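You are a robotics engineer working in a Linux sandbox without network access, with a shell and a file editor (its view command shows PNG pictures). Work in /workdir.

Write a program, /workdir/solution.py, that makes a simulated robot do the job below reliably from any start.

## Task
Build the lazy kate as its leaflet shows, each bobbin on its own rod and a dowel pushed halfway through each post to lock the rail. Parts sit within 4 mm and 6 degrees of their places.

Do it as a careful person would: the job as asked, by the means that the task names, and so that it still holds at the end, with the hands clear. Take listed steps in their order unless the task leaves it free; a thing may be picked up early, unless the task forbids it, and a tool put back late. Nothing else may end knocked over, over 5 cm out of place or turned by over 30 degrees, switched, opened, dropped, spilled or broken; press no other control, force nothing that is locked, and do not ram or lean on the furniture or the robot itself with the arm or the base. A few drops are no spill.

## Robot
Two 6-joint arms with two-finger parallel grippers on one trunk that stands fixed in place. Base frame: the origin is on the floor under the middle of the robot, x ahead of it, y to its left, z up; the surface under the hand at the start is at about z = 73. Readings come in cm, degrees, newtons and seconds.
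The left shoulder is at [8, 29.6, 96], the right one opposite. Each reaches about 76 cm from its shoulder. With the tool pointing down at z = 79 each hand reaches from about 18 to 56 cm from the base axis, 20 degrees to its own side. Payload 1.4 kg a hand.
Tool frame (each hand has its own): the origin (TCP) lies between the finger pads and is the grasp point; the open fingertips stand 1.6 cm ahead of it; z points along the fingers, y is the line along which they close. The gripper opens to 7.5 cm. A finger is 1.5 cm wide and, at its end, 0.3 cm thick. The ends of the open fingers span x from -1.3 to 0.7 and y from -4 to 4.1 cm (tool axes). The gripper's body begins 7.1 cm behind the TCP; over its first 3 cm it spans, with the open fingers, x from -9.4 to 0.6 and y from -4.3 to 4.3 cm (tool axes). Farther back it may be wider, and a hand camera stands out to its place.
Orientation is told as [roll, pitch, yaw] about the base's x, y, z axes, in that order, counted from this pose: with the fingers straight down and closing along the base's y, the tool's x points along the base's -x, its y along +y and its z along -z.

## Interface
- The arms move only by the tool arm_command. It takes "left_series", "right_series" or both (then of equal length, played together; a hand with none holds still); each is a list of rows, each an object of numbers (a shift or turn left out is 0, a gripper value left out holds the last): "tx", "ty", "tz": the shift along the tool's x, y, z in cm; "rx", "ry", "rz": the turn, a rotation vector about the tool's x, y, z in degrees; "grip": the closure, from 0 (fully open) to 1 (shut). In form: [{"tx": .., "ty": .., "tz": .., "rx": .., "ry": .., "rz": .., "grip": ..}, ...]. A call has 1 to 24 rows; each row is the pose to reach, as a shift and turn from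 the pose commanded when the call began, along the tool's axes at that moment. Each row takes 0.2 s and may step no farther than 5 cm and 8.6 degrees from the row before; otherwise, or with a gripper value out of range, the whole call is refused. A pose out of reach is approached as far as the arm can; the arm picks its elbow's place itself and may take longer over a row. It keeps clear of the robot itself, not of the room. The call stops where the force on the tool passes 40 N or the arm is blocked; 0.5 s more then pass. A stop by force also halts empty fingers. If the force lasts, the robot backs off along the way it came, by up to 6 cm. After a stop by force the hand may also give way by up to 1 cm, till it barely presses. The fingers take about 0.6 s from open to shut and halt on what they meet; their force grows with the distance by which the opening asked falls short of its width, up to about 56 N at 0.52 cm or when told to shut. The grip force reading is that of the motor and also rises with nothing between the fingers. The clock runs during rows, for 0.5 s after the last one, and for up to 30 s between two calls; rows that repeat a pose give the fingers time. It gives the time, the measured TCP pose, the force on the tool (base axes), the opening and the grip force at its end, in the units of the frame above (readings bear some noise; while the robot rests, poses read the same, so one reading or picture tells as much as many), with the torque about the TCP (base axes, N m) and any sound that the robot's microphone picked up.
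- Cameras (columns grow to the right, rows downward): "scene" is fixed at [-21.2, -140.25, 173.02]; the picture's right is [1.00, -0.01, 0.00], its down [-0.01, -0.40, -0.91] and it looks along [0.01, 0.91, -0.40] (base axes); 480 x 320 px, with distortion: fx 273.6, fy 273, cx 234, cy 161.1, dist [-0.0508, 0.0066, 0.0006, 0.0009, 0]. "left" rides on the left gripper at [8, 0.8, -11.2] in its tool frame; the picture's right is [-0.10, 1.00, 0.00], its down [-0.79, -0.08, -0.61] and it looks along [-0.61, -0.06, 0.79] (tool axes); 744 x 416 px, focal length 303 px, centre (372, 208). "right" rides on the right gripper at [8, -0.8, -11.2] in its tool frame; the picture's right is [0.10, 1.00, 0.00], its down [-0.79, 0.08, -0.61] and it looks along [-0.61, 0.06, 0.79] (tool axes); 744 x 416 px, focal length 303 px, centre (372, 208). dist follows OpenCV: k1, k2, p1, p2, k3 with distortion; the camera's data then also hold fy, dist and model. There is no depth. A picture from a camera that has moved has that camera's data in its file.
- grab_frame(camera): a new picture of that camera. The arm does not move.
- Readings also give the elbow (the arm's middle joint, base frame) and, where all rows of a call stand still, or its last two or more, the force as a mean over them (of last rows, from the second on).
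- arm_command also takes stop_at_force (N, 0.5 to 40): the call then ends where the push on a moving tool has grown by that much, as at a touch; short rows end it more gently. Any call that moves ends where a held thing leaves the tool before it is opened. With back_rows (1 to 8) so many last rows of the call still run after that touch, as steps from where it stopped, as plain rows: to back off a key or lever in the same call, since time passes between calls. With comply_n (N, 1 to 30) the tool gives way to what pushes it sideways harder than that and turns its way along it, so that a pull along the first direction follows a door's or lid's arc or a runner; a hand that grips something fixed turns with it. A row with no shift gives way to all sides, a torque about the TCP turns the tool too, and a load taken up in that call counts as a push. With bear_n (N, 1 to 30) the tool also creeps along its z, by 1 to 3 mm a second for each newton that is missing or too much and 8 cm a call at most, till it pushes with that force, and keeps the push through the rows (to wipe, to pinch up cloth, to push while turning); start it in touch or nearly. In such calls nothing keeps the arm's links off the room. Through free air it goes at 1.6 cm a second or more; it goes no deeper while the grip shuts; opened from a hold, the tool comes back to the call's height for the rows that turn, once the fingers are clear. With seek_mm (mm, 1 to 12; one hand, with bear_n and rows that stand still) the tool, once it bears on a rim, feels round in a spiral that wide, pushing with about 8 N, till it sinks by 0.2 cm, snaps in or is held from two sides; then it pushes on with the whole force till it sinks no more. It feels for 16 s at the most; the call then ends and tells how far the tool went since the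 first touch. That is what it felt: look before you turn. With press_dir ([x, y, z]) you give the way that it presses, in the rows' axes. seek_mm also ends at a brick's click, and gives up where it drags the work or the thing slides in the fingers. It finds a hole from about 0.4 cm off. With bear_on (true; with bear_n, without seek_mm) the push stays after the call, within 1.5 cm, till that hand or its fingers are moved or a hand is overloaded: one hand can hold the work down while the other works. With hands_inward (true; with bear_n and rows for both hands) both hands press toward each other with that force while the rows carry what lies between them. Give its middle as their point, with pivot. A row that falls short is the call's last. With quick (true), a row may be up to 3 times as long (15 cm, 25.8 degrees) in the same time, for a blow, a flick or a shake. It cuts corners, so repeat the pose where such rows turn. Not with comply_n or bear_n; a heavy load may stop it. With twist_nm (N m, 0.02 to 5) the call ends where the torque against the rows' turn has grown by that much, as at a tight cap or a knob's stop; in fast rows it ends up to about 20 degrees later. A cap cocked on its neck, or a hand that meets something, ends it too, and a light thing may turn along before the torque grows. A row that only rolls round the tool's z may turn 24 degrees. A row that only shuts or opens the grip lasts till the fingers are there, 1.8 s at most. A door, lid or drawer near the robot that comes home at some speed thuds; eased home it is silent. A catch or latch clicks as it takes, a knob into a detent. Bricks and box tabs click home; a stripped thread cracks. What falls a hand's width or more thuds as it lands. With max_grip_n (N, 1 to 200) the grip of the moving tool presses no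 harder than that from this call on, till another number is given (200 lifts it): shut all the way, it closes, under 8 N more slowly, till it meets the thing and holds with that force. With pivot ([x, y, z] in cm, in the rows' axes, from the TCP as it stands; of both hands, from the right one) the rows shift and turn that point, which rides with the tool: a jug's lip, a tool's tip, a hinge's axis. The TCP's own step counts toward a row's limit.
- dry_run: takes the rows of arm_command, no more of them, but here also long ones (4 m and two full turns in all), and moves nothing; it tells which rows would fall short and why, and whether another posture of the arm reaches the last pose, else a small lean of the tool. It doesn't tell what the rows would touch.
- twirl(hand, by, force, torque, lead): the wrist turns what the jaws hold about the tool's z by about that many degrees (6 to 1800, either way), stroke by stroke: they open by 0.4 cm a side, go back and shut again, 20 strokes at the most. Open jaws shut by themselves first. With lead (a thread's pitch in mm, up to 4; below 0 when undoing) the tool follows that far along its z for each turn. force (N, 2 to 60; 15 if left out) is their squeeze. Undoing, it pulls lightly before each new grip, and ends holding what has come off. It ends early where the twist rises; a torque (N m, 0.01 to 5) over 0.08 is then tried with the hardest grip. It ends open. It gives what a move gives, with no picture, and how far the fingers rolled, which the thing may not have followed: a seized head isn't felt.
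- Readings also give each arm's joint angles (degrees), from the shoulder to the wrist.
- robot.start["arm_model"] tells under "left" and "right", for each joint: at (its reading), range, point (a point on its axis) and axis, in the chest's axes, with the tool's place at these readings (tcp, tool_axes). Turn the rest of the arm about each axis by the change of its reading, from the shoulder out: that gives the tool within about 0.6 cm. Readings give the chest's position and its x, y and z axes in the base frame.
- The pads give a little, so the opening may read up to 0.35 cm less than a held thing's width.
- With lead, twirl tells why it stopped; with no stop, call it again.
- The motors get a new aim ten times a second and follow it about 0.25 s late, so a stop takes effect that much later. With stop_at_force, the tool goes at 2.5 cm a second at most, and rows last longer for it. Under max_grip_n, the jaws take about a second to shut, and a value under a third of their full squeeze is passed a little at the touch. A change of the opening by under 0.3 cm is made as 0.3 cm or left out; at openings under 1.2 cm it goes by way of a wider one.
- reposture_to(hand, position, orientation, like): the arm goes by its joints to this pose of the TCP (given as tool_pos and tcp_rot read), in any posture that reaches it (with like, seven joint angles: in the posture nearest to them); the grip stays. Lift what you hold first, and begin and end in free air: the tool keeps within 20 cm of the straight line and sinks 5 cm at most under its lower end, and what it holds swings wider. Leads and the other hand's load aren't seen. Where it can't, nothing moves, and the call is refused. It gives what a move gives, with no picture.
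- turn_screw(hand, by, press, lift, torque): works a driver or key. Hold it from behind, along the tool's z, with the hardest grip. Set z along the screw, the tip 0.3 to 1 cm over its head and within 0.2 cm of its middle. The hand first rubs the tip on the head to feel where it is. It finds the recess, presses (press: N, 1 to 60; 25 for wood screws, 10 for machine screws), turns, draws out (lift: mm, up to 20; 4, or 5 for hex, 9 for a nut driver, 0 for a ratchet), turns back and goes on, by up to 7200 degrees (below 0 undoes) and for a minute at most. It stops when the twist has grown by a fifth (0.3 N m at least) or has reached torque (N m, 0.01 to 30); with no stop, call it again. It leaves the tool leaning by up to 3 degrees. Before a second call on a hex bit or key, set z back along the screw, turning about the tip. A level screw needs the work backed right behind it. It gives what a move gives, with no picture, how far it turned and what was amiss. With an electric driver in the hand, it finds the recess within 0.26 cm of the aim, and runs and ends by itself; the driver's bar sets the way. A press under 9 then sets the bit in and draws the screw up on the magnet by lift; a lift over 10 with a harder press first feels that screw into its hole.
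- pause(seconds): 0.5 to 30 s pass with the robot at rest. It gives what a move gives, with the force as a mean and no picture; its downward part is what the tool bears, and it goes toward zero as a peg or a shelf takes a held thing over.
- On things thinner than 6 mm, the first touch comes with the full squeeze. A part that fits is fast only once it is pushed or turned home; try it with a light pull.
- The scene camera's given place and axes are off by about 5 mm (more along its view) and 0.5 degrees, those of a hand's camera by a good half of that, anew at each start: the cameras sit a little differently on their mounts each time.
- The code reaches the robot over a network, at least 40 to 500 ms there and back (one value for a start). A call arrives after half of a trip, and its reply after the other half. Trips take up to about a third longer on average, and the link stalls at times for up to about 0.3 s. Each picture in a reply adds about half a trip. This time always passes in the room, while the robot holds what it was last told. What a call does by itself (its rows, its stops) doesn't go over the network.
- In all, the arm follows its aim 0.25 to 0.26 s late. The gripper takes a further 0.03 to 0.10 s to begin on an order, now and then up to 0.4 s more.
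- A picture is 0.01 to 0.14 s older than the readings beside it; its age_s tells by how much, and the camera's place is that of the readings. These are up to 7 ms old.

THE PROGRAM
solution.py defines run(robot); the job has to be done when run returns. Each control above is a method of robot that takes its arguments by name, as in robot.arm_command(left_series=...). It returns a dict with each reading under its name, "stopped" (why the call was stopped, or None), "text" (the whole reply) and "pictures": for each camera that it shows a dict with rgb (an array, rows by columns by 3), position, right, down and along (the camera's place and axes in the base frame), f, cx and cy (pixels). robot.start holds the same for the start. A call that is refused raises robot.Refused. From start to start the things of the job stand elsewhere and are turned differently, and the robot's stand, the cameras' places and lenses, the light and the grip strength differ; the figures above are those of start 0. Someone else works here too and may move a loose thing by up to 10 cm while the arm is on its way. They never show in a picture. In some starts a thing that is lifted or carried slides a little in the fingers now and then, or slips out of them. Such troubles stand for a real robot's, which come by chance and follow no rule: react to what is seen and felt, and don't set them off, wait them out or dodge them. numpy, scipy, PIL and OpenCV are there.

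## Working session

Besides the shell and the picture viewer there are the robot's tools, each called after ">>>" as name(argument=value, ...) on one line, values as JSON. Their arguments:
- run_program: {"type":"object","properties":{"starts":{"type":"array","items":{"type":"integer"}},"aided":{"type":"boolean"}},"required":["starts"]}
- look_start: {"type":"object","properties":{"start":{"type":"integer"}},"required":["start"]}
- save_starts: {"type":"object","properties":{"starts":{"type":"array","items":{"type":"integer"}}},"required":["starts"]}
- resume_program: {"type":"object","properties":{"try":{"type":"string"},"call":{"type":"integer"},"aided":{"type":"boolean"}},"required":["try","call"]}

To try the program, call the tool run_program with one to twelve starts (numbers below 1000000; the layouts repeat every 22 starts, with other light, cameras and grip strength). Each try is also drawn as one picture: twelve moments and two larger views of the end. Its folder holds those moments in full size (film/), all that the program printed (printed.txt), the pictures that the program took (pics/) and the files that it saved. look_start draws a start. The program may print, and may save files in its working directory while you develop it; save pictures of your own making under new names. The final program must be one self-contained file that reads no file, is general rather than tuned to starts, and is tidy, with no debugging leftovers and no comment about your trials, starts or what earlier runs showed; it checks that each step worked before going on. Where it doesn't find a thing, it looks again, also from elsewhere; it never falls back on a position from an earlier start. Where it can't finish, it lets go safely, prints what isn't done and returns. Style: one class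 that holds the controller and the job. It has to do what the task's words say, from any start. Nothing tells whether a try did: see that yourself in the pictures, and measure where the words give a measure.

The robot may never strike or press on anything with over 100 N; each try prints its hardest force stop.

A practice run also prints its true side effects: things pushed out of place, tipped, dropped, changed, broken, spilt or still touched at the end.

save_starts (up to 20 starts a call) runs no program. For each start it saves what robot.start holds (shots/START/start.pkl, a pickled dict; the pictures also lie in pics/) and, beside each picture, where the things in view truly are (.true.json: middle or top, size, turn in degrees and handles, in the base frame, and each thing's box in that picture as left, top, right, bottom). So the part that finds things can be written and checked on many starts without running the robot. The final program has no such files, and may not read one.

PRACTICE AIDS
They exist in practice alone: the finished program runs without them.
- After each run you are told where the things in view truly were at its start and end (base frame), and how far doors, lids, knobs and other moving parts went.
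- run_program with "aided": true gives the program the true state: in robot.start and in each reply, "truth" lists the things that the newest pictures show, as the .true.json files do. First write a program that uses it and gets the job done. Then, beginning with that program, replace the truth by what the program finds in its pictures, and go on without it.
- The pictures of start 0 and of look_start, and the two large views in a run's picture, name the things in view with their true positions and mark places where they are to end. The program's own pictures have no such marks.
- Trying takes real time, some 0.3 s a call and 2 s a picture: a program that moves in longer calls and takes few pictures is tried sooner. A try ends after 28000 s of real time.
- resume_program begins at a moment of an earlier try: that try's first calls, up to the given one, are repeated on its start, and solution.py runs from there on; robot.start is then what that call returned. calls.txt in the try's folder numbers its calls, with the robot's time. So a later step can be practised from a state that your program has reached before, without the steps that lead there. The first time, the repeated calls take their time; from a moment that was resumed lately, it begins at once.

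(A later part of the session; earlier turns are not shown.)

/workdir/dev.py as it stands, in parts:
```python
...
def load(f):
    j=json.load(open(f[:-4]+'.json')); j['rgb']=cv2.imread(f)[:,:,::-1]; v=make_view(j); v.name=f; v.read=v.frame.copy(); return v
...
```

```bash
cd /workdir && cat src/h_grasp.py src/i_job.py dbg.py mk.py off.py
```

```text
    # ------------------------------------------------------------ gripping

    def rate_grips(self, arm, part, grips, frame, path, play, margin=0.2):
        """Scores of grips, by the part's twins, with the part at a pose and shifted along a path."""
        tools = (frame @ part.twins @ grips.poses[:, None]).reshape(-1, 4, 4)
        gaps = np.minimum(grips.widths + play, FULL_GAP).repeat(len(part.twins))
        stations = [tools, tools @ pose((0, 0, -2.5)), tools @ pose((0, 0, -5))] + [pose(shift) @ tools for shift in path]
        alive, score = np.arange(len(tools)), np.zeros(len(tools))
        slack = np.full(len(tools), 25.0)
        for station in stations:
            joints = joints_for(arm, station[alive])
            slack[alive] = np.minimum(slack[alive], joint_room(arm.linkage, joints))
            score[alive] -= np.abs(joints[:, 4]) / 60 / len(stations)
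            alive = alive[slack[alive] > 2 + 15 * margin]
        for station in stations:
            if len(alive):
                joints = joints_for(arm, station[alive])
                room = self.room_for(arm, joints, gaps[alive], [part])
                score[alive] += np.minimum(room, 1.5) * 2 / len(stations)
                alive = alive[room > margin]
        result = np.full(len(tools), -np.inf)
        result[alive] = (score + slack / 12)[alive]
        return result.reshape(len(grips.poses), -1)

    def choices(self, part):
        """For each arm the grips that it may use on a part: only the present one while the part is held."""
        for arm in self.arms:
            if arm.part is part:
                return [(arm, SimpleNamespace(poses=inverse(arm.hold)[None], widths=np.array([arm.width]), merits=np.zeros(1)))]
        return [(arm, part.grips) for arm in self.arms]

    def rate_start(self, arm, part, grips):
        if arm.part is part:
            return np.where(np.arange(len(part.twins)) == 0, 0.0, -np.inf)[None]
        path = [] if is_entered(part) else [part.lift * Z]
        return self.rate_grips(arm, part, grips, part.frame, path, TAKING_PLAY) + grips.merits[:, None]

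    def rate_seat(self, arm, part, grips):
        """Scores of grips, by drops and twins, for sliding a part onto its seat."""
        way, top = part.seat[:3, 2], misfit(part).height if is_entered(part) else part.depth + 2
        return np.array([self.rate_grips(arm, part, grips, aim_for(part, drop), [way * (top - drop) * share for share in (0.3, 1)],
                                         LEAVING_PLAY, 0.0 if arm.part else 0.2) - 0.4 * drop for drop in part.drops])

    def plan_direct(self, part):
        """The best way to bring a part to its seat in one grip, or None."""
        plans = []
        for arm, grips in self.choices(part):
            starts, seats = self.rate_start(arm, part, grips), self.rate_seat(arm, part, grips)
            if is_entered(part):
                alike = [np.argmax(np.trace((inverse(part.frame @ twin) @ part.seat @ part.twins)[:, :3, :3], axis1=1, axis2=2))
                         for twin in part.twins]
                nearer = np.array(part.drops) < max(misfit(part).height - 1.0, part.drops[0] + 0.01)
                total = starts + seats[:, :, alike] + np.where(nearer | bool(arm.part), 0, -np.inf)[:, None, None]
                drop, kind, first = np.unravel_index(np.argmax(total), total.shape)
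                last = alike[first]
            else:
                total = starts.max(1)[:, None] + seats
                drop, kind, last = np.unravel_index(np.argmax(total), total.shape)
                first = np.argmax(starts[kind])
            plans.append(SimpleNamespace(score=total.max(), arm=arm, grip=part.twins[first] @ grips.poses[kind],
                                         width=grips.widths[kind], twin=part.twins[last] @ inverse(part.twins[first]),
                                         drop=part.drops[drop], stop=None))
        best = max(plans, key=lambda plan: plan.score)
        return best if np.isfinite(best.score) else None

    def free_stops(self, part):
        """Poses in which a part could be set down on the mat, clear of everything."""
        balls, things = shape_balls(part.solids), without(self.scene, [part])
        raised = [body('', BOARD[1:])] + without(things, [self.board, self.table])
        level = [frame for frame in resting_poses(part, 30) if np.abs(frame[2, :3]).max() > 0.999]
        stops = np.array([shifted(frame, (x, y, 0)) for x in (-15, -9, 0, 10, 16) for y in range(-36, 37, 6) for frame in level])
        return stops[clearance(place_balls(stops, balls), raised) > 2.5]

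    def plan_detour(self, part, aimless=False):
        """The best way to set a part down so that it can be taken anew; aimless, to set it down anywhere."""
        stops = self.free_stops(part)
        stops = stops[self.random.permutation(len(stops))[:40]]
        starts = [(arm, grips, self.rate_start(arm, part, grips)) for arm, grips in self.choices(part)]
        seats = [self.rate_seat(arm, part, part.grips).max((0, 2)) + part.grips.merits for arm in self.arms]
        plans = []
        for stop in stops:
            scores = {arm.side: self.rate_grips(arm, part, part.grips, stop, [3 * Z], TAKING_PLAY) for arm in self.arms}
            onward = max((scores[arm.side].max(1) + seat).max() for arm, seat in zip(self.arms, seats))
            onward = 0.0 if aimless else max(onward, -30.0)
            for arm, grips, start in starts:
                placing = self.rate_grips(arm, part, grips, stop, [3 * Z], LEAVING_PLAY, 0.0) if arm.part else scores[arm.side]
                total = start.max(1)[:, None] + placing
                kind, last = np.unravel_index(np.argmax(total), total.shape)
                first = np.argmax(start[kind])
                steady = -3 * (part.round and abs(stop[2, 2]) < 0.5)
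                plans.append(SimpleNamespace(score=total.max() + onward + steady, arm=arm, width=grips.widths[kind],
                                             grip=part.twins[first] @ grips.poses[kind],
                                             stop=stop @ part.twins[last] @ inverse(part.twins[first])))
        best = max(plans, key=lambda plan: plan.score, default=None)
        if best is None or not np.isfinite(best.score):
            raise RuntimeError(f'no hand can get at the {part.name}')
        return best

    def still_there(self, part, view):
        """Checks a part, and the loose ones around it, against a view. Tells whether all are about where they were."""
        before = part.frame
        around = [other for other in self.parts if other.found and other.loose and other is not part]
        for thing in [part] + around:
            if self.sight(thing, [view], SHIFTED) is False:
                thing.found = False
        change = twist_between(before, part.frame, carry(before, part.middle))
        return not self.missing and np.linalg.norm(change[:3]) < 1.0

    def take(self, part, plan):
        """Grips a part, and lifts it unless it is on its way in. Tells whether that worked."""
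        arm, gap, entered = plan.arm, min(plan.width + TAKING_PLAY, FULL_GAP), is_entered(part)

        def short_by(distance):
            return part.frame @ plan.grip @ pose((0, 0, -distance))

        self.make_way(arm, [short_by(6), short_by(0), shifted(short_by(0), 5 * Z)], gap)
        self.set_gap(arm, min(gap, arm.gap))
        self.travel(arm, short_by(5.5))
        self.set_gap(arm, gap)
        if not self.still_there(part, self.look(arm)):
            return False
        self.slide(arm, short_by(2.5), 1.0)
        if self.still_there(part, self.look(arm)):
            self.slide(arm, short_by(0), stop_at_force=15)
            miss = carry(inverse(arm.tool), short_by(0)[:3, 3])
            self.note('miss', miss)
            if 0.25 < np.hypot(miss[0], miss[2]) < 1:
                self.slide(arm, short_by(0), stop_at_force=15)
            self.set_gap(arm, 0, part.force)
            if grips_width(arm, plan.width):
                arm.part, arm.width = part, plan.width
                set_hold(arm, pinched(arm.tool, part.frame, plan.grip), 0.15, 2.0)
                if not entered:
                    self.slide(arm, shifted(arm.tool, part.lift * Z))
                self.track_held(arm, [self.look(arm)])
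                return True
            self.note('GRIP FAILED', arm.gap, plan.width)
            self.set_gap(arm, gap)
        self.slide(arm, arm.tool @ pose((0, 0, -4)), 0.8)
        return False

    def let_go(self, arm):
        arm.part = None
        self.set_gap(arm, arm.gap + LEAVING_PLAY)
        self.slide(arm, arm.tool @ pose((0, 0, -5)), 0.8)

    def set_down(self, part, plan):
        """Lays the held part on the mat."""
        arm = plan.arm
        self.make_way(arm, [plan.stop @ inverse(arm.hold)], arm.gap)
        self.travel(arm, shifted(plan.stop, 3 * Z) @ inverse(arm.hold))
        self.track_held(arm, [self.look(arm)])
        self.slide(arm, shifted(plan.stop, -0.1 * Z) @ inverse(arm.hold), 0.3, stop_at_force=8)
        self.let_go(arm)
        part.frame = part.rest = shifted(plan.stop, (part.frame - plan.stop)[:3, 3] * (1, 1, 0))
        part.spread, part.loose = LYING, True
        self.still_there(part, self.look(arm))

    def fetch(self, part):
        """Gets a part into a hand in a grip that can seat it. Gives the plan for that."""
        for _ in range(12):
            self.search()
            plan = self.plan_direct(part) or self.plan_detour(part)
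            self.note('PLAN', part.name, plan.arm.side, round(plan.score, 1), 'grip', plan.grip[:3, 3], 'toolz', (part.frame @ plan.grip)[:3, 2], 'drop', getattr(plan, 'drop', None), 'stop', None if plan.stop is None else plan.stop[:3, 2:].T)
            if plan.arm.part is not part:
                if not self.take(part, plan) or plan.stop is None:
                    continue
            if plan.stop is None:
                return plan
            self.set_down(part, plan)
        raise RuntimeError(f'the {part.name} could not be picked up')

    # ------------------------------------------------------------ joining

    def watch(self, arm, part, tools):
        """Puts the other hand's camera where it sees the joint from the side while this arm goes through some poses."""
        witness, joints = self.other(arm), joints_for(arm, np.array(tools))
        mouths = meeting_points(part, part.depth)
        points = [mouth + part.seat[:3, 2] * rise for mouth in mouths for rise in (0.1, 1, 3)]
        own = unit((mouths.mean(0) - (tools[0] @ arm.camera)[:3, 3]) * (1, 1, 0))
        tool = self.vantage(witness, points, (22, 26, 31, 36), lambda rays: 3 * np.linalg.norm(cross(rays, own), axis=1),
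                            [part], arm_balls(arm, joints, arm.gap + 1).reshape(-1, 4),
                            arm_balls(arm, joints, arm.gap + 1, load_balls(arm)).reshape(-1, 4))
        if tool is not None:
            self.travel(witness, tool)

    def observe(self, arm):
        """Updates the held part and its hosts by both cameras."""
        views = [self.look(arm), self.look(self.other(arm))]
        self.track_held(arm, views)
        for host in arm.part.hosts:
            if not self.sight(host, views):
                self.sight(host, views, wobble(host.middle, 0.1, (3, 3, 0.5)))
        self.note('OFF', vars(misfit(arm.part)), self.truth(arm.part))

    def enter(self, arm, part, aim):
        """Lines the held part up with its hosts and starts it in."""
        way = -part.seat[:3, 2]
        for attempt in range(7):
            for gap in (0.35, 0.35, 0.35) if attempt else (1.2, 0.35, 0.35, 0.35):
                self.approach(arm, aim(part.depth + gap), way, stop_at_force=15)
                self.observe(arm)
                error = cross(aim(part.depth + gap)[:3, 3] - arm.tool[:3, 3], way)
                self.note('ERR', error)
                if gap < 1 and np.linalg.norm(error) < 0.13:
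                    break
            stir = 0.2 if part.name == 'dowel' or attempt > 1 else 0.0
            self.approach(arm, aim(part.depth), way, 1.0, stir, stop_at_force=12)
            self.observe(arm)
            if not is_entered(part) and part.hosts[0] is self.base:
                self.bear(arm, way, 12, seek_mm=4)
                self.observe(arm)
            if is_entered(part):
                return
        self.slide(arm, aim(part.depth + 2))
        raise RuntimeError(f'the {part.name} does not go in')

    def push_home(self, arm, part, aim, drop):
        """Slides the held part on to where it is let go."""
        way = -part.seat[:3, 2]
        bottoms = drop == 0 and way[2] < -0.5
        for attempt in range(5):
            if bottoms and attempt % 2:
                self.bear(arm, way, 6 + 7 * attempt)
            else:
                self.slide(arm, aim(drop - 0.15 * bottoms), 0.6 if part.depth > 5 else 0.3, 0.2 * (attempt > 1), stop_at_force=12)
            self.observe(arm)
            short = misfit(part).height - drop
            if short < (0.5 if drop else 0.17) and (short > -0.17 or drop or bottoms):
                return

    def sight_seated(self, part, views):
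        """Looks for a part on its seat, or where it was let go near it."""
        for frame in (part.frame, aim_for(part, 0)):
            trial = SimpleNamespace(**{**vars(part), 'frame': frame})
            part.frame = part.rest = frame
            part.spread = wobble(part.seat[:3, :3] @ part.middle, 0.1, 1.5)
            if self.sight(part, views, spread_of(0.25, 2)):
                part.found = True
                return True
        return False

    def confirm(self, part, views):
        """Finds out where a part that was let go has come to rest, from elsewhere if the views at hand don't show it."""
        shun = []
        for _ in range(3):
            if views[0] is not None and self.sight_seated(part, views):
                for host in part.hosts:
                    self.sight(host, views)
                self.note('CONFIRM', part.name, vars(misfit(part)), self.truth(part))
                return is_home(part)
            shun += [unit(part.seat[:3, 3] - view.frame[:3, 3]) for view in views if view is not None]
            views = [self.view_of(extremes(part), (22, 27, 33), shun, [part])]
        part.found = False
        return False

    def join(self, part, plan):
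        """Puts the held part on its seat, or as near as this grip allows, and lets go. Tells whether it is home."""
        arm = plan.arm

        def aim(height):
            return aim_for(part, height) @ plan.twin @ inverse(arm.hold)

        top = misfit(part).height if is_entered(part) else part.depth + 2.5
        tools = [aim(height) for height in np.linspace(top, plan.drop, 4)]
        self.make_way(arm, tools, arm.gap + 1)
        if not is_entered(part):
            self.travel(arm, tools[0])
        self.watch(arm, part, tools + [tools[-1] @ pose((0, 0, -5))])
        if not is_entered(part):
            self.enter(arm, part, aim)
        self.push_home(arm, part, aim, plan.drop)
        self.let_go(arm)
        part.loose = False
        if plan.drop and part.seat[2, 2] > 0.5:
            part.frame = aim_for(part, 0) @ plan.twin
        return self.confirm(part, [self.look(arm), self.look(self.other(arm))])

    # ------------------------------------------------------------ the job

    def install(self, part):
        trouble = RuntimeError(f'the {part.name} does not sit right')
        for _ in range(8):
            try:
                self.search()
                held = any(arm.part is part for arm in self.arms)
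                if (not held and is_home(part)) or self.join(part, self.fetch(part)):
                    part.seated, part.rest = True, aim_for(part, 0) @ inverse(aim_for(part, 0)) @ part.frame
                    return
            except RuntimeError as error:
                trouble = error
                self.note('TROUBLE', error)
        raise trouble

    def leave(self):
        """Sets down what is still held and takes both hands away."""
        for arm in self.arms:
            try:
                if arm.part and is_entered(arm.part):
                    self.let_go(arm)
                elif arm.part:
                    self.set_down(arm.part, self.plan_detour(arm.part, aimless=True))
            except RuntimeError as error:
                print(f'Could not set the part down: {error}.')
        for arm in sorted(self.arms, key=lambda arm: -arm.tool[2, 3]):
            try:
                self.park(arm)
            except RuntimeError as error:
                print(f'Could not park: {error}.')

    def build(self):
        try:
            if self.unknown:
                self.find_kit()
            for part in self.parts:
                if not part.seated:
                    self.note('STEP', part.name, self.save(part))
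                    self.install(part)
            print('The lazy kate is built.')
        except RuntimeError as error:
            print(f'Stopped because {error}. Not fitted:', ', '.join(part.name for part in self.parts if not part.seated))
        self.leave()


import pickle, time, traceback, os, zlib
np.set_printoptions(precision=2, suppress=True, linewidth=250, legacy='1.25')
class Rec:
    def __init__(s, robot): s.r=robot; s.start=robot.start; s.Refused=robot.Refused; s.n=0; s.truth=robot.start.get('truth'); s.pics=0; s.states=[]; s.t=0
    def __getattr__(s, name):
        f=getattr(s.r,name)
        def g(**kw):
            rep=f(**kw); s.n+=1; s.t=rep.get('time',s.t)
            if name=='grab_frame': s.pics+=1
            if rep.get('truth'): s.truth=rep['truth']
            return rep
        return g
OUT=open('notes.txt','w')
def _fmt(a):
    if isinstance(a,dict): return ' '.join(f'{k}={v:.2f}' for k,v in a.items())
    return a
def _note(self,*a): print(f'[{self.robot.n}]',*map(_fmt,a),file=OUT,flush=True)
def _trace(self,arm,rows,options,r):
    s=arm.side
    extra=[l for l in r['text'].split('\n') if l.strip() and not any(l.startswith(k) for k in ('time','left_','right_','chest','truth','  ','left joints','right joints'))]
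    self.note(f"t={r['time']} {s} n={len(rows)} {({a:b for a,b in options.items() if a!='press_dir'} or '')} tool={arm.tool[:3,3]} F={r[s+'_wrist_force']} gap={arm.gap}",*(['STOP',r['stopped']] if r['stopped'] else []), ' | '.join(extra)[:400])
def _truth(self,part):
    T=self.robot.truth
    if not T: return ''
    T=T['things'] if isinstance(T,dict) else T
    c=inverse(self.left.foot)[:3,3]; K=np.array([41.5 if c[0]<44 else 46.5,round((c[1]-3)/5)*5+3,73.9])
    key={'rod':'steel','post':'post','rail':'top rail','peg':'tension peg'}.get(part.name,part.name.split()[0]+(' plying' if 'bobbin' in part.name else ''))
    m=carry(part.frame,part.middle); L=[(np.array(t['centre'])-K,t['tilt']) for t in T if key in t['name'] and not (part.name=='rail' and 0)]
    if not L: return 'est %s'%m
    p,tl=min(L,key=lambda e:np.linalg.norm(e[0]-m)); return f'est {m} true {p} tilt {tl}'
def _save(self,part):
    r=self.robot; self.robot=None; name=f'ck_{r.n}.pkl'
    pickle.dump(dict(vars(self)),open(name,'wb')); self.robot=r; return f'{name} t={r.t} cpu={time.process_time():.0f}'
_look=LazyKate.look
def _look2(self,arm):
    v=_look(self,arm); r=self.robot
    if hasattr(r,'states'): r.states.append(dict(n=r.n,pic=r.pics,side=arm.side,frame=v.frame,hidden=zlib.compress(np.packbits(v.hidden).tobytes()),parts=[(p.frame,p.found) for p in self.parts],base=self.base.frame,tool=arm.tool,gap=arm.gap))
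    return v
LazyKate.note=_note; LazyKate.trace=_trace; LazyKate.truth=_truth; LazyKate.save=_save; LazyKate.look=_look2
def restore(robot,path):
    k=LazyKate.__new__(LazyKate); vars(k).update(pickle.load(open(path,'rb'))); k.robot=robot
    fresh=[p for s in list_steps(k.base) for p in s]
    for p,f in zip(k.parts,fresh): vars(p).update(KINDS[p.name]); p.seat=f.seat; [setattr(p,a,b) for a,b in vars(f).items() if not hasattr(p,a)]
    return k
def main(robot): LazyKate(robot).build()
def run(robot):
    rec=Rec(robot); t0=time.time(); c0=time.process_time()
    try: main(rec)
    except Exception: traceback.print_exc(file=OUT); print(traceback.format_exc()[-900:])
    pickle.dump(rec.states,open('states.pkl','wb'))
    print('calls',rec.n,'real',round(time.time()-t0),'cpu',round(time.process_time()-c0))
import glob,sys
src=''.join(open(f).read() for f in sorted(glob.glob('/workdir/src/[a-y]_*.py')))
out=src+'\n'+open('/workdir/dbg.py').read()+'\n'+''.join(open(f).read() for f in sys.argv[1:])
compile(out,'s','exec')
open('/workdir/solution.py','w').write(out)
import glob,sys,pickle,time,os,types
os.chdir('/tmp')
for _f in sorted(glob.glob('/workdir/src/[a-y]_*.py')): pass
exec(compile(''.join(open(f).read() for f in sorted(glob.glob('/workdir/src/[a-y]_*.py'))),'src','exec'))
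exec(open('/workdir/dbg.py').read())
os.chdir('/workdir')
class Dummy: start={}; n=0
LazyKate.note=lambda s,*a:print(*a)
```

```bash
cd /workdir && cat dev.py tab.py mont.py crop.py; python tab.py; ls shots/0 shots/0/pics
```

```text
import json,glob,pickle,time,os,sys
for _f in sorted(glob.glob('/workdir/src/[a-e]_*.py')): exec(compile(open(_f).read(),_f,'exec'))
np.set_printoptions(precision=2,suppress=True,linewidth=170)
def load(f):
    j=json.load(open(f[:-4]+'.json')); j['rgb']=cv2.imread(f)[:,:,::-1]; v=make_view(j); v.name=f; v.read=v.frame.copy(); return v
def dark_mask(v):
    m=((v.rgb.max(2)<95)&(v.rgb.max(2)-v.rgb.min(2)<22)).astype(np.uint8); m[:140]=0
    m=cv2.morphologyEx(m,cv2.MORPH_OPEN,np.ones((3,3))); n,l,st,_=cv2.connectedComponentsWithStats(m)
    m=np.isin(l,[k for k in range(1,n) if st[k,4]>1500]).astype(np.uint8); m[340:,130:600]=1
    v.hidden=cv2.dilate(m,np.ones((9,9)))>0
def truth_scene(s,things=None):
    T=things or json.load(open(f'/workdir/shots/{s%22}/pics/000_scene.true.json'))['things']
    g=[t for t in T if 'dowel' in t['name']]; K=pose((g[0]['centre'][0]+12.5,max(t['centre'][1] for t in g)+24,73.9))
    S=[body('table',[block('table',(9,0,-2.4),(70,130,3),edges=False)],K),body('board',BOARD,K),body('base',BASE,K)]
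    S+=[body('post',POST,K@pose((x,y,.2))) for x,y in POST_STANDS]+[body('rod',ROD,K@pose((x,y,0))) for x,y in ROD_STANDS]+[body('washer',WASHER,K@pose((x,y,.8))) for x,y in WASHER_STANDS]
    S+=[body('dowel',DOWEL,K@pose((x-3.2,y,1.53),turn((0,90,0)))) for x,y in DOWEL_STANDS]+[body('guide',GUIDE,K@pose((*GUIDE_STAND,.2)))]
    for t in T:
        c=np.array(t['centre']); n=t['name']
        if n=='top rail': S.append(body('rail',RAIL,pose(c,turn((0,0,t['yaw']+90)))@pose((0,0,-.6))))
        if 'plying' in n and not t['tilt']: S.append(body(n.split()[0],bobbin_shape(n.split()[0]),pose(c-5*Z)))
        if 'tension peg' in n and not t['tilt']: S.append(body('peg',PEG,pose(c-2.35*Z)))
    S.append(body('leaflet',[block('paper',(28.1,0,13.25),(0.3,42,32.6),axes=turn((0,35.6,0)),edges=False)],K))
    return S
def draw(v,bodies,scene,box=None,scale=2,width=2):
    im=cv2.resize(v.rgb[:,:,::-1].astype(np.uint8),None,fx=scale,fy=scale,interpolation=cv2.INTER_CUBIC)
    e=outline(v,bodies,scene)
    if len(e.points):
        px=project(v,e.points)[0]; f,s=find_edges(v,e,width); ok=(np.abs(((f-px)*e.normal).sum(1))<1.2)&(s>.3)
        for p,o,k in zip(px,ok,e.kind): cv2.circle(im,tuple(((p+.5)*scale*16-8).astype(int)),14 if scale>1.5 else 8,((0,255,0) if k!=1 else (255,255,0)) if o else (255,0,255),-1,cv2.LINE_AA,4)
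    if box: im=im[int(max(box[1],0)*scale):int(box[3]*scale),int(max(box[0],0)*scale):int(box[2]*scale)]
    im=im.copy(); cv2.putText(im,os.path.basename(getattr(v,'name',''))[:-4],(4,14),0,.5,(0,255,255),1)
    return im
def sheet(ims,out,cols=2):
    h=max(i.shape[0] for i in ims); w=max(i.shape[1] for i in ims); ims=[np.pad(i,((0,h-i.shape[0]),(0,w-i.shape[1]),(0,0))) for i in ims]
    while len(ims)%cols: ims.append(ims[0]*0)
    cv2.imwrite(out,np.vstack([np.hstack(ims[k:k+cols]) for k in range(0,len(ims),cols)]))
import json,pickle,sys
for s in range(22):
    t=json.load(open(f'shots/{s}/pics/000_scene.true.json'))
    d=pickle.load(open(f'shots/{s}/start.pkl','rb'))
    print('== start',s,d['left_tool_pos'],d['right_tool_pos'],d['chest position'],d['pictures']['scene']['position'])
    by={}
    for x in sorted(t['things'],key=lambda x:(x['name'],x['centre'][1])):
        by.setdefault(x['name'],[]).append(f"{x['centre']}y{x['yaw']:.0f}"+(f"t{x['tilt']}" if x['tilt'] else ''))
    print('   '+' | '.join(k.split()[0][:3]+k.split()[-1][:4]+' '+' '.join(v) for k,v in by.items()).replace(', ',','))
import sys,cv2,numpy as np
def mont(paths,out,cols=2,scale=1.0):
    ims=[cv2.imread(p) for p in paths]
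    ims=[cv2.resize(i,None,fx=scale,fy=scale,interpolation=cv2.INTER_CUBIC if scale>1 else cv2.INTER_AREA) for i in ims]
    h=max(i.shape[0] for i in ims); w=max(i.shape[1] for i in ims)
    rows=(len(ims)+cols-1)//cols
    M=np.zeros((rows*h,cols*w,3),np.uint8)
    for k,i in enumerate(ims):
        r,c=divmod(k,cols); M[r*h:r*h+i.shape[0],c*w:c*w+i.shape[1]]=i
        cv2.putText(M,paths[k].split('/')[-1][:-4] if 'shots' not in paths[k] else paths[k].split('/')[1],(c*w+4,r*h+14),0,0.45,(0,255,0),1)
    cv2.imwrite(out,M)
if __name__=='__main__':
    mont(sys.argv[4:],sys.argv[1],int(sys.argv[2]),float(sys.argv[3]))
import sys,cv2,numpy as np,os
# crop.py out cols scale gamma file:x0,y0,x1,y1 ...
out,cols,sc,g=sys.argv[1],int(sys.argv[2]),float(sys.argv[3]),float(sys.argv[4]); ims=[]
for a in sys.argv[5:]:
    f,b=a.split(':'); x0,y0,x1,y1=map(int,b.split(','))
    im=cv2.resize(cv2.imread(f)[y0:y1,x0:x1],None,fx=sc,fy=sc,interpolation=cv2.INTER_CUBIC); im=(255*(im/255)**g).astype(np.uint8)
    cv2.putText(im,os.path.basename(f)[:-4],(4,14),0,.5,(0,255,255),1); ims.append(im)
h=max(i.shape[0] for i in ims); w=max(i.shape[1] for i in ims); ims=[np.pad(i,((0,h-i.shape[0]),(0,w-i.shape[1]),(0,0))) for i in ims]
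while len(ims)%cols: ims.append(ims[0]*0)
cv2.imwrite(out,np.vstack([np.hstack(ims[k:k+cols]) for k in range(0,len(ims),cols)]))
== start 0 [31.5, 23.95, 99.3] [27.32, -0.45, 96.25] [-0.02, -0.0, 95.99] [ -21.2  -140.25  173.02]
   blapeg [44.3,-31.5,76.2]y7 | blubobb [50.0,-17.8,78.9]y162 | endpost [46.5,34.0,82.3]y-90 [46.5,43.0,82.3]y-90 | leawash [36.5,31.0,74.9]y-90 [36.5,38.5,74.9]y-90 [36.5,46.0,74.9]y-90 | locdowe [34.0,-22.0,75.4]y-90 [34.0,-16.0,75.4]y-90 | redbobb [66.3,-20.8,78.9]y-77 | sterod [56.5,32.0,81.4]y-90 [56.5,38.5,81.4]y-90 [56.5,45.0,81.4]y-90 | toprail [32.5,8.0,75.3]y-90 | wooguid [56.5,-29.0,78.3]y-90 | yelbobb [59.4,-11.7,78.9]y57
== start 1 [30.59, 25.01, 96.23] [26.89, -5.2, 96.21] [-0.01, 0.01, 96.01] [-200.57 -223.54  228.31]
   blapeg [60.1,-37.8,76.2]y-129 | blubobb [58.6,-8.7,78.9]y-38 | endpost [46.5,29.0,82.3]y-90 [46.5,38.0,82.3]y-90 | leawash [36.5,26.0,74.9]y-90 [36.5,33.5,74.9]y-90 [36.5,41.0,74.9]y-90 | locdowe [34.0,-27.0,75.4]y-90 [34.0,-21.0,75.4]y-90 | redbobb [29.1,-38.8,78.9]y120 | sterod [56.5,27.0,81.4]y-90 [56.5,33.5,81.4]y-90 [56.5,40.0,81.4]y-90 | toprail [35.2,6.0,74.9]y-101t2 | wooguid [56.5,-34.0,78.3]y-90 | yelbobb [64.8,-25.1,78.9]y23
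== start 2 [22.49, 49.77, 100.27] [28.74, -41.77, 96.01] [-0.01, -0.01, 95.99] [-180.65 -134.01  228.13]
   blubobb [53.3,-11.5,78.9]y-48 | bobyarn [-6.9,72.4,77.9]y30 | drospin [-10.3,77.4,108.4]y-90t11 [-0.7,77.4,108.4]y90t11 | endpost [41.5,24.0,82.3]y-90 | leawash [31.5,21.0,74.9]y-90 [31.5,28.5,74.9]y-90 [31.5,36.0,74.9]y-90 | locdowe [29.0,-32.0,75.4]y-90 [29.0,-26.0,75.4]y-90 | redbobb [44.7,-40.2,78.9]y-109 | sterod [51.5,35.0,81.4]y-90 | toprail [27.3,2.7,75.1]y105t2 | wooguid [51.5,-39.0,78.3]y-90 | yelbobb [34.4,-53.9,75.7]y171t90
== start 3 [28.37, 27.26, 96.25] [26.94, -4.15, 96.27] [-0.01, 0.0, 96.0] [  2.27   0.49 148.68]
   blapeg [28.5,-30.0,76.2]y24 | blubobb [55.5,-19.1,78.9]y27 | endpost [46.5,34.0,82.3]y-90 [46.5,43.0,82.3]y-90 | leawash [36.5,31.0,74.9]y-90 [36.5,38.5,74.9]y-90 [36.5,46.0,74.9]y-90 | locdowe [34.0,-22.0,75.4]y-90 [34.0,-16.0,75.4]y-90 | redbobb [46.7,-21.0,78.9]y179 | sterod [56.5,32.0,81.4]y-90 [56.5,38.5,81.4]y-90 [56.5,45.0,81.4]y-90 | toprail [32.5,8.0,75.3]y-90 | wooguid [56.5,-29.0,78.3]y-90 | yelbobb [65.3,-22.0,78.9]y66
== start 4 [31.62, 23.84, 102.74] [27.29, 0.7, 96.27] [0.0, -0.01, 96.0] [ -75.41 -139.16  184.89]
   blapeg [59.1,-33.8,76.2]y-47 | blubobb [49.3,-16.2,78.9]y136 | endpost [41.5,34.0,82.3]y-90 [41.5,43.0,82.3]y-90 | leawash [31.5,31.0,74.9]y-90 [31.5,38.5,74.9]y-90 [31.5,46.0,74.9]y-90 | locdowe [29.0,-22.0,75.4]y-90 [29.0,-16.0,75.4]y-90 | redbobb [60.0,-24.0,78.9]y136 | sterod [51.5,32.0,81.4]y-90 [51.5,38.5,81.4]y-90 [51.5,45.0,81.4]y-90 | toprail [23.2,8.7,74.5]y93 | wooguid [51.5,-29.0,78.3]y-90 | yelbobb [41.1,-32.2,78.9]y87
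== start 5 [35.58, 22.23, 96.22] [31.99, -9.44, 96.25] [-0.0, -0.02, 96.0] [ -89.75 -242.86  153.12]
   blapeg [66.1,-32.3,76.2]y-3 | blubobb [59.0,-12.7,78.9]y-14 | endpost [46.5,24.0,82.3]y-90 [46.5,33.0,82.3]y-90 | leawash [36.5,21.0,74.9]y-90 [36.5,28.5,74.9]y-90 [36.5,36.0,74.9]y-90 | locdowe [34.0,-32.0,75.4]y-90 [34.0,-26.0,75.4]y-90 | redbobb [48.6,-53.1,75.7]y174t90 | sterod [56.5,22.0,81.4]y-90 [56.5,28.5,81.4]y-90 [56.5,35.0,81.4]y-90 | toprail [29.9,-6.4,74.9]y-100t2 | wooguid [56.5,-39.0,78.3]y-90 | yelbobb [62.6,-40.5,78.9]y1
== start 6 [33.36, 21.32, 98.31] [28.28, -42.82, 95.9] [0.0, -0.02, 95.99] [  2.17  -0.99 148.64]
   blapeg [57.5,-33.2,76.2]y5 | blubobb [53.8,-19.9,78.9]y-46 | endpost [41.5,24.0,82.3]y-90 [41.5,33.0,82.3]y-90 | lazbase [41.5,-2.0,75.1]y-90 | leawash [31.5,21.0,74.9]y-90 [31.5,28.5,74.9]y-90 [31.5,36.0,74.9]y-90 | locdowe [29.0,-32.0,75.4]y-90 [29.0,-26.0,75.4]y-90 | redbobb [37.7,-39.7,78.9]y-58 | sterod [51.5,22.0,81.4]y-90 [51.5,28.5,81.4]y-90 | toprail [27.5,-2.0,75.3]y-90 | wooguid [51.5,-39.0,78.3]y-90 | yelbobb [27.6,-43.0,78.9]y131
== start 7 [32.91, 28.6, 99.31] [27.25, -3.38, 96.21] [0.0, 0.0, 96.0] [ -87.6  -114.03  228.28]
   blapeg [56.8,-29.5,76.2]y-155 | blubobb [48.0,-22.8,78.9]y-113 | endpost [46.5,29.0,82.3]y-90 [46.5,38.0,82.3]y-90 | leawash [36.5,26.0,74.9]y-90 [36.5,33.5,74.9]y-90 [36.5,41.0,74.9]y-90 | locdowe [34.0,-27.0,75.4]y-90 [34.0,-21.0,75.4]y-90 | redbobb [50.3,-36.4,78.9]y42 | sterod [56.5,27.0,81.4]y-90 [56.5,33.5,81.4]y-90 [56.5,40.0,81.4]y-90 | toprail [32.5,3.0,75.3]y-90 | wooguid [56.5,-34.0,78.3]y-90 | yelbobb [30.4,-36.0,78.9]y-107
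== start 8 [24.65, 47.75, 96.12] [30.65, -13.49, 100.79] [-0.02, 0.02, 96.01] [ -36.53 -208.56  152.84]
   blapeg [57.5,-25.0,76.2]y-56 | blubobb [46.6,-29.2,78.9]y-80 | endpost [46.5,19.0,82.3]y-90 [46.5,28.0,82.3]y-90 | leawash [36.5,16.0,74.9]y-90 [36.5,23.5,74.9]y-90 [36.5,31.0,74.9]y-90 | locdowe [34.0,-37.0,75.4]y-90 [34.0,-31.0,75.4]y-90 | redbobb [55.2,-58.8,75.7]y5t90 | sterod [56.5,17.0,81.4]y-90 [56.5,23.5,81.4]y-90 [56.5,30.0,81.4]y-90 | toprail [34.1,-11.7,75.1]y77t2 | wooguid [56.5,-44.0,78.3]y-90 | yelbobb [60.1,-17.8,78.9]y84
== start 9 [28.04, 28.0, 96.23] [27.32, 0.38, 98.34] [-0.0, 0.02, 96.0] [ -66.04 -226.57  169.63]
   blapeg [32.1,-3.2,76.2]y124 | blubobb [24.1,-34.3,78.9]y-25 | endpost [41.5,29.0,82.3]y-90 [41.5,38.0,82.3]y-90 | leawash [31.5,26.0,74.9]y-90 [31.5,33.5,74.9]y-90 [31.5,41.0,74.9]y-90 | locdowe [29.0,-27.0,75.4]y-90 [29.0,-21.0,75.4]y-90 | redbobb [43.2,-31.1,78.9]y170 | sterod [51.5,27.0,81.4]y-90 [51.5,33.5,81.4]y-90 [51.5,40.0,81.4]y-90 | toprail [26.6,6.4,75.3]y90 | wooguid [51.5,-34.0,78.3]y-90 | yelbobb [61.0,-23.2,78.9]y142
== start 10 [34.81, 18.95, 96.2] [31.59, -11.22, 96.21] [0.02, -0.01, 96.0] [-152.04 -126.12  171.31]
   blapeg [49.5,-46.2,75.3]y-29 | blubobb [60.6,-30.1,78.9]y-138 | endpost [46.5,24.0,82.3]y-90 [46.5,33.0,82.3]y-90 | leawash [36.5,21.0,74.9]y-90 [36.5,28.5,74.9]y-90 [36.5,36.0,74.9]y-90 | locdowe [34.0,-32.0,75.4]y-90 [34.0,-26.0,75.4]y-90 | redbobb [32.6,-44.8,78.9]y-167 | sterod [56.5,22.0,81.4]y-90 [56.5,28.5,81.4]y-90 [56.5,35.0,81.4]y-90 | toprail [32.5,-6.6,75.1]y110t2 | wooguid [56.5,-39.0,78.3]y-90 | yelbobb [59.3,6.4,78.9]y-140
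== start 11 [29.3, 33.79, 96.23] [30.84, -37.31, 96.04] [-0.01, 0.0, 96.02] [ -45.92 -116.95  227.69]
   blapeg [37.2,-4.0,76.2]y66 | blubobb [65.2,-24.6,78.9]y-66 | endpost [46.5,34.0,82.3]y-90 [46.5,43.0,82.3]y-90 | lazbase [46.5,8.0,75.1]y-90 | leawash [36.5,31.0,74.9]y-90 [36.5,38.5,74.9]y-90 [36.5,46.0,74.9]y-90 | locdowe [34.0,-22.0,75.4]y-90 [34.0,-16.0,75.4]y-90 | redbobb [53.1,-22.3,78.9]y120 | sterod [56.5,32.0,81.4]y-90 [56.5,38.5,81.4]y-90 | toprail [41.3,-11.3,74.5]y-177 | wooguid [56.5,-29.0,78.3]y-90 | yelbobb [57.5,5.5,78.9]y128
== start 12 [29.41, 40.5, 96.25] [31.33, -35.66, 95.88] [0.0, 0.01, 96.0] [-100.44 -178.6   149.55]
   blapeg [38.9,-5.9,76.2]y-88 | blubobb [39.7,-21.9,78.9]y93 | endpost [46.5,39.0,82.3]y-90 [46.5,48.0,82.3]y-90 | lazbase [46.5,13.0,75.1]y-90 | leawash [36.5,36.0,74.9]y-90 [36.5,43.5,74.9]y-90 [36.5,51.0,74.9]y-90 | locdowe [34.0,-17.0,75.4]y-90 [34.0,-11.0,75.4]y-90 | redbobb [49.6,-28.0,78.9]y-114 | sterod [56.5,37.0,81.4]y-90 [56.5,43.5,81.4]y-90 [56.5,50.0,81.4]y-90 | toprail [33.1,11.7,75.3]y-100 | yelbobb [50.8,-12.7,78.9]y146
== start 13 [32.05, 23.05, 96.26] [27.34, -0.37, 96.27] [0.0, 0.0, 96.01] [ -37.7  -187.59  192.63]
   blapeg [27.5,-19.1,76.2]y-44 | blubobb [63.1,-35.9,78.9]y-88 | endpost [46.5,29.0,82.3]y-90 [46.5,38.0,82.3]y-90 | leawash [36.5,26.0,74.9]y-90 [36.5,33.5,74.9]y-90 [36.5,41.0,74.9]y-90 | locdowe [34.0,-27.0,75.4]y-90 [34.0,-21.0,75.4]y-90 | redbobb [44.0,-33.0,78.9]y-94 | sterod [56.5,27.0,81.4]y-90 [56.5,33.5,81.4]y-90 [56.5,40.0,81.4]y-90 | toprail [32.5,3.0,75.3]y-90 | wooguid [56.5,-34.0,78.3]y-90 | yelbobb [34.1,-47.5,75.7]y-12t90
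== start 14 [31.18, 12.35, 96.23] [35.42, -17.42, 96.22] [0.02, 0.02, 95.99] [ -42.08 -192.72  175.73]
   blapeg [58.2,-43.5,76.2]y167 | blubobb [23.4,-42.3,78.9]y179 | endpost [41.5,19.0,82.3]y-90 [41.5,28.0,82.3]y-90 | leawash [31.5,16.0,74.9]y-90 [31.5,23.5,74.9]y-90 [31.5,31.0,74.9]y-90 | locdowe [29.0,-37.0,75.4]y-90 [29.0,-31.0,75.4]y-90 | redbobb [39.7,-46.7,78.9]y-23 | sterod [51.5,17.0,81.4]y-90 [51.5,23.5,81.4]y-90 [51.5,30.0,81.4]y-90 | toprail [27.5,-7.0,75.3]y-90 | wooguid [51.5,-44.0,78.3]y-90 | yelbobb [43.9,-31.7,78.9]y-123
== start 15 [33.04, 21.99, 96.23] [27.04, -4.61, 96.22] [0.01, -0.01, 96.01] [ -46.94 -166.91  217.99]
   blapeg [32.5,-36.7,76.2]y16 | blubobb [50.5,-28.8,78.9]y-2 | endpost [46.5,24.0,82.3]y-90 [46.5,33.0,82.3]y-90 | leawash [36.5,21.0,74.9]y-90 [36.5,28.5,74.9]y-90 [36.5,36.0,74.9]y-90 | locdowe [34.0,-32.0,75.4]y-90 [34.0,-26.0,75.4]y-90 | redbobb [58.4,-29.8,78.9]y9 | sterod [56.5,22.0,81.4]y-90 [56.5,28.5,81.4]y-90 [56.5,35.0,81.4]y-90 | toprail [29.3,-6.2,74.9]y-91t15 | wooguid [56.5,-39.0,78.3]y-90 | yelbobb [59.8,-17.1,78.9]y80
== start 16 [32.49, 22.54, 96.2] [27.66, -43.69, 99.76] [-0.01, 0.0, 96.01] [-112.82 -152.58  175.27]
   blapeg [58.7,-43.8,76.2]y-86 | blubobb [46.8,-54.0,75.7]y0t90 | endpost [46.5,24.0,82.3]y-90 [46.5,33.0,82.3]y-90 | lazbase [46.5,-2.0,75.1]y-90 | leawash [36.5,21.0,74.9]y-90 [36.5,28.5,74.9]y-90 [36.5,36.0,74.9]y-90 | locdowe [34.0,-32.0,75.4]y-90 [34.0,-26.0,75.4]y-90 | redbobb [29.4,-39.4,78.9]y-36 | sterod [56.5,22.0,81.4]y-90 [56.5,28.5,81.4]y-90 | toprail [32.5,-2.0,75.3]y-90 | wooguid [56.5,-39.0,78.3]y-90 | yelbobb [44.2,-30.0,78.9]y166
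== start 17 [31.22, 24.34, 96.21] [27.29, -0.7, 96.25] [-0.0, 0.01, 96.01] [ -90.77 -155.69  172.26]
   blapeg [33.0,-50.5,74.1]y-12t90 | blubobb [61.3,-24.1,78.9]y-36 | endpost [41.5,34.0,82.3]y-90 [41.5,43.0,82.3]y-90 | leawash [31.5,31.0,74.9]y-90 [31.5,38.5,74.9]y-90 [31.5,46.0,74.9]y-90 | locdowe [29.0,-22.0,75.4]y-90 [29.0,-16.0,75.4]y-90 | redbobb [44.7,-26.0,78.9]y45 | sterod [51.5,32.0,81.4]y-90 [51.5,38.5,81.4]y-90 [51.5,45.0,81.4]y-90 | toprail [27.6,4.2,75.1]y-111t2 | wooguid [51.5,-29.0,78.3]y-90 | yelbobb [52.9,-14.8,78.9]y176
== start 18 [33.59, 20.99, 96.22] [29.15, -41.34, 100.66] [-0.0, -0.0, 95.98] [-164.14 -156.03  198.23]
   blapeg [35.9,-38.7,76.2]y-13 | blubobb [52.8,-48.7,75.7]y165t90 | bluboar [55.5,3.0,74.9]y-90 | endpost [46.5,29.0,82.3]y-90 [46.5,38.0,82.3]y-90 | lazbase [46.5,3.0,75.1]y-90 | leawash [36.5,26.0,74.9]y-90 [36.5,33.5,74.9]y-90 [36.5,41.0,74.9]y-90 | locdowe [34.0,-27.0,75.4]y-90 [34.0,-21.0,75.4]y-90 | redbobb [64.5,-36.2,78.9]y-105 | sterod [56.5,27.0,81.4]y-90 | toprail [32.5,3.0,75.3]y-90 | wooguid [56.5,-34.0,78.3]y-90 | yelbobb [50.8,-23.3,78.9]y-7
== start 19 [29.07, 16.46, 102.12] [31.47, -11.15, 99.19] [-0.01, 0.01, 96.0] [ -60.24 -119.96  229.86]
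   blapeg [44.8,-38.4,76.2]y88 | blubobb [65.4,-36.6,78.9]y-36 | endpost [46.5,24.0,82.3]y-90 [46.5,33.0,82.3]y-90 | leawash [36.5,21.0,74.9]y-90 [36.5,28.5,74.9]y-90 [36.5,36.0,74.9]y-90 | locdowe [34.0,-32.0,75.4]y-90 [34.0,-26.0,75.4]y-90 | redbobb [47.0,-27.9,78.9]y-3 | sterod [56.5,22.0,81.4]y-90 [56.5,28.5,81.4]y-90 [56.5,35.0,81.4]y-90 | toprail [32.5,-2.0,75.3]y-90 | wooguid [56.5,-39.0,78.3]y-90 | yelbobb [58.8,-6.5,78.9]y-45
== start 20 [28.42, 27.57, 101.65] [27.21, -1.98, 96.29] [-0.0, -0.02, 96.01] [-173.5  -224.72  232.14]
   blubobb [46.8,-14.6,78.9]y-68 | endpost [46.5,34.0,82.3]y-90 [46.5,43.0,82.3]y-90 | lazbase [46.5,8.0,75.1]y-90 | leawash [36.5,31.0,74.9]y-90 [36.5,38.5,74.9]y-90 [36.5,46.0,74.9]y-90 | locdowe [34.0,-22.0,75.4]y-90 [34.0,-16.0,75.4]y-90 | redbobb [35.3,-11.2,78.9]y-93 | sterod [56.5,32.0,81.4]y-90 [56.5,38.5,81.4]y-90 [56.5,45.0,81.4]y-90 | toprail [36.9,8.5,74.5]y93 | wooguid [56.5,-29.0,78.3]y-90 | yelbobb [64.1,-25.8,78.9]y23
== start 21 [30.14, 25.56, 100.93] [27.01, -4.78, 98.78] [-0.0, 0.0, 95.99] [ -53.06 -114.9   232.51]
   blapeg [28.1,-28.0,76.2]y-71 | blubobb [48.4,-19.2,78.9]y-46 | endpost [46.5,29.0,82.3]y-90 [46.5,38.0,82.3]y-90 | leawash [36.5,26.0,74.9]y-90 [36.5,33.5,74.9]y-90 [36.5,41.0,74.9]y-90 | locdowe [34.0,-27.0,75.4]y-90 [34.0,-21.0,75.4]y-90 | redbobb [42.0,-35.7,78.9]y115 | sterod [56.5,27.0,81.4]y-90 [56.5,33.5,81.4]y-90 [56.5,40.0,81.4]y-90 | toprail [32.5,-1.7,75.1]y-76t2 | wooguid [56.5,-34.0,78.3]y-90 | yelbobb [63.0,-30.3,78.9]y-27
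shots/0:
pics
start.pkl

shots/0/pics:
000_left.json
000_left.png
000_left.true.json
000_right.json
000_right.png
000_right.true.json
000_scene.json
000_scene.png
000_scene.true.json
```

View /workdir/start0/pics/000_right.png

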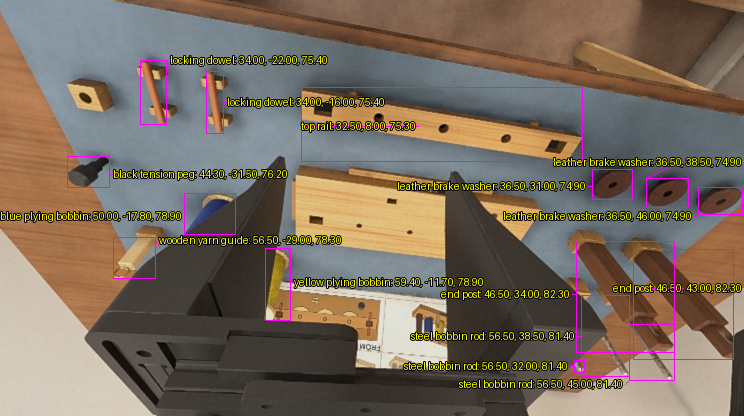

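```bash
cd /workdir && python - <<'E'
import json
t=json.load(open('shots/18/pics/000_scene.true.json'))
for x in t['things']: print(x)
print({k:v for k,v in t.items() if k!='things'})
E
ls runs; ls runs/018* | head -30; tail -5 runs/018*/calls.txt
```

```text
{'name': 'leather brake washer', 'centre': [36.5, 41.0, 74.9], 'size': [4.2, 4.0, 0.5], 'yaw': -90.0, 'tilt': 0, 'foot_top_z': [74.7, 75.2]}
{'name': 'red plying bobbin', 'centre': [64.5, -36.2, 78.9], 'size': [5.6, 5.3, 10.0], 'yaw': -105.0, 'tilt': 0, 'foot_top_z': [73.9, 83.9], 'box': [393, 193, 402, 207]}
{'name': 'leather brake washer', 'centre': [36.5, 33.5, 74.9], 'size': [4.2, 4.0, 0.5], 'yaw': -90.0, 'tilt': 0, 'foot_top_z': [74.7, 75.2]}
{'name': 'yellow plying bobbin', 'centre': [50.8, -23.3, 78.9], 'size': [5.6, 5.3, 10.0], 'yaw': -7.0, 'tilt': 0, 'foot_top_z': [73.9, 83.9], 'box': [370, 191, 379, 204]}
{'name': 'steel bobbin rod', 'centre': [56.5, 27.0, 81.4], 'size': [0.8, 0.8, 15.0], 'yaw': -90.0, 'tilt': 0, 'foot_top_z': [73.9, 88.9]}
{'name': 'leather brake washer', 'centre': [36.5, 26.0, 74.9], 'size': [4.2, 4.0, 0.5], 'yaw': -90.0, 'tilt': 0, 'foot_top_z': [74.7, 75.2]}
{'name': 'blue plying bobbin', 'centre': [52.8, -48.7, 75.7], 'size': [5.6, 5.3, 10.0], 'yaw': 165.0, 'tilt': 90, 'foot_top_z': [71.9, 79.5], 'box': [396, 207, 411, 220]}
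{'name': 'end post', 'centre': [46.5, 38.0, 82.3], 'size': [2.8, 2.4, 16.4], 'yaw': -90.0, 'tilt': 0, 'foot_top_z': [74.1, 90.5], 'box': [316, 163, 320, 177]}
{'name': 'locking dowel', 'centre': [34.0, -21.0, 75.4], 'size': [0.7, 6.4, 0.7], 'yaw': -90.0, 'tilt': 0, 'foot_top_z': [75.1, 75.8]}
{'name': 'end post', 'centre': [46.5, 29.0, 82.3], 'size': [2.8, 2.4, 16.4], 'yaw': -90.0, 'tilt': 0, 'foot_top_z': [74.1, 90.5], 'box': [323, 165, 327, 180]}
{'name': 'locking dowel', 'centre': [34.0, -27.0, 75.4], 'size': [0.7, 6.4, 0.7], 'yaw': -90.0, 'tilt': 0, 'foot_top_z': [75.1, 75.8]}
{'name': 'top rail', 'centre': [32.5, 3.0, 75.3], 'size': [30.0, 3.0, 1.2], 'yaw': -90.0, 'tilt': 0, 'foot_top_z': [74.7, 75.9]}
{'name': 'wooden yarn guide', 'centre': [56.5, -34.0, 78.3], 'size': [1.9, 1.4, 8.5], 'yaw': -90.0, 'tilt': 0, 'foot_top_z': [74.1, 82.6]}
{'name': 'black tension peg', 'centre': [35.9, -38.7, 76.2], 'size': [2.2, 2.2, 4.7], 'yaw': -13.0, 'tilt': 0, 'foot_top_z': [73.9, 78.6]}
{'name': 'lazy kate base', 'centre': [46.5, 3.0, 75.1], 'size': [31.0, 11.2, 2.4], 'yaw': -90.0, 'tilt': 0, 'foot_top_z': [73.9, 76.3], 'box': [328, 182, 364, 201]}
{'name': 'blue work board', 'centre': [55.5, 3.0, 74.9], 'size': [86.0, 58.0, 3.9], 'yaw': -90.0, 'tilt': 0, 'foot_top_z': [73.0, 76.9], 'box': [312, 168, 414, 221]}
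{'time_s': 0.0}
002_start1
004_start0
005_start0
006_start0
007_start0
007_start3
008_start0
009_start0
010_start0
011_start0
012_start0
013_start0
014_start0
015_start0
016_start0
017_start0
018_start0
calls.txt
film
film.png
log.pkl
notes.txt
pics
printed.txt
solution.py
539 841.5 s grab_frame
540 841.8 s grab_frame
541 843.8 s arm_command
542 843.9 s grab_frame
543 844.3 s grab_frame
```

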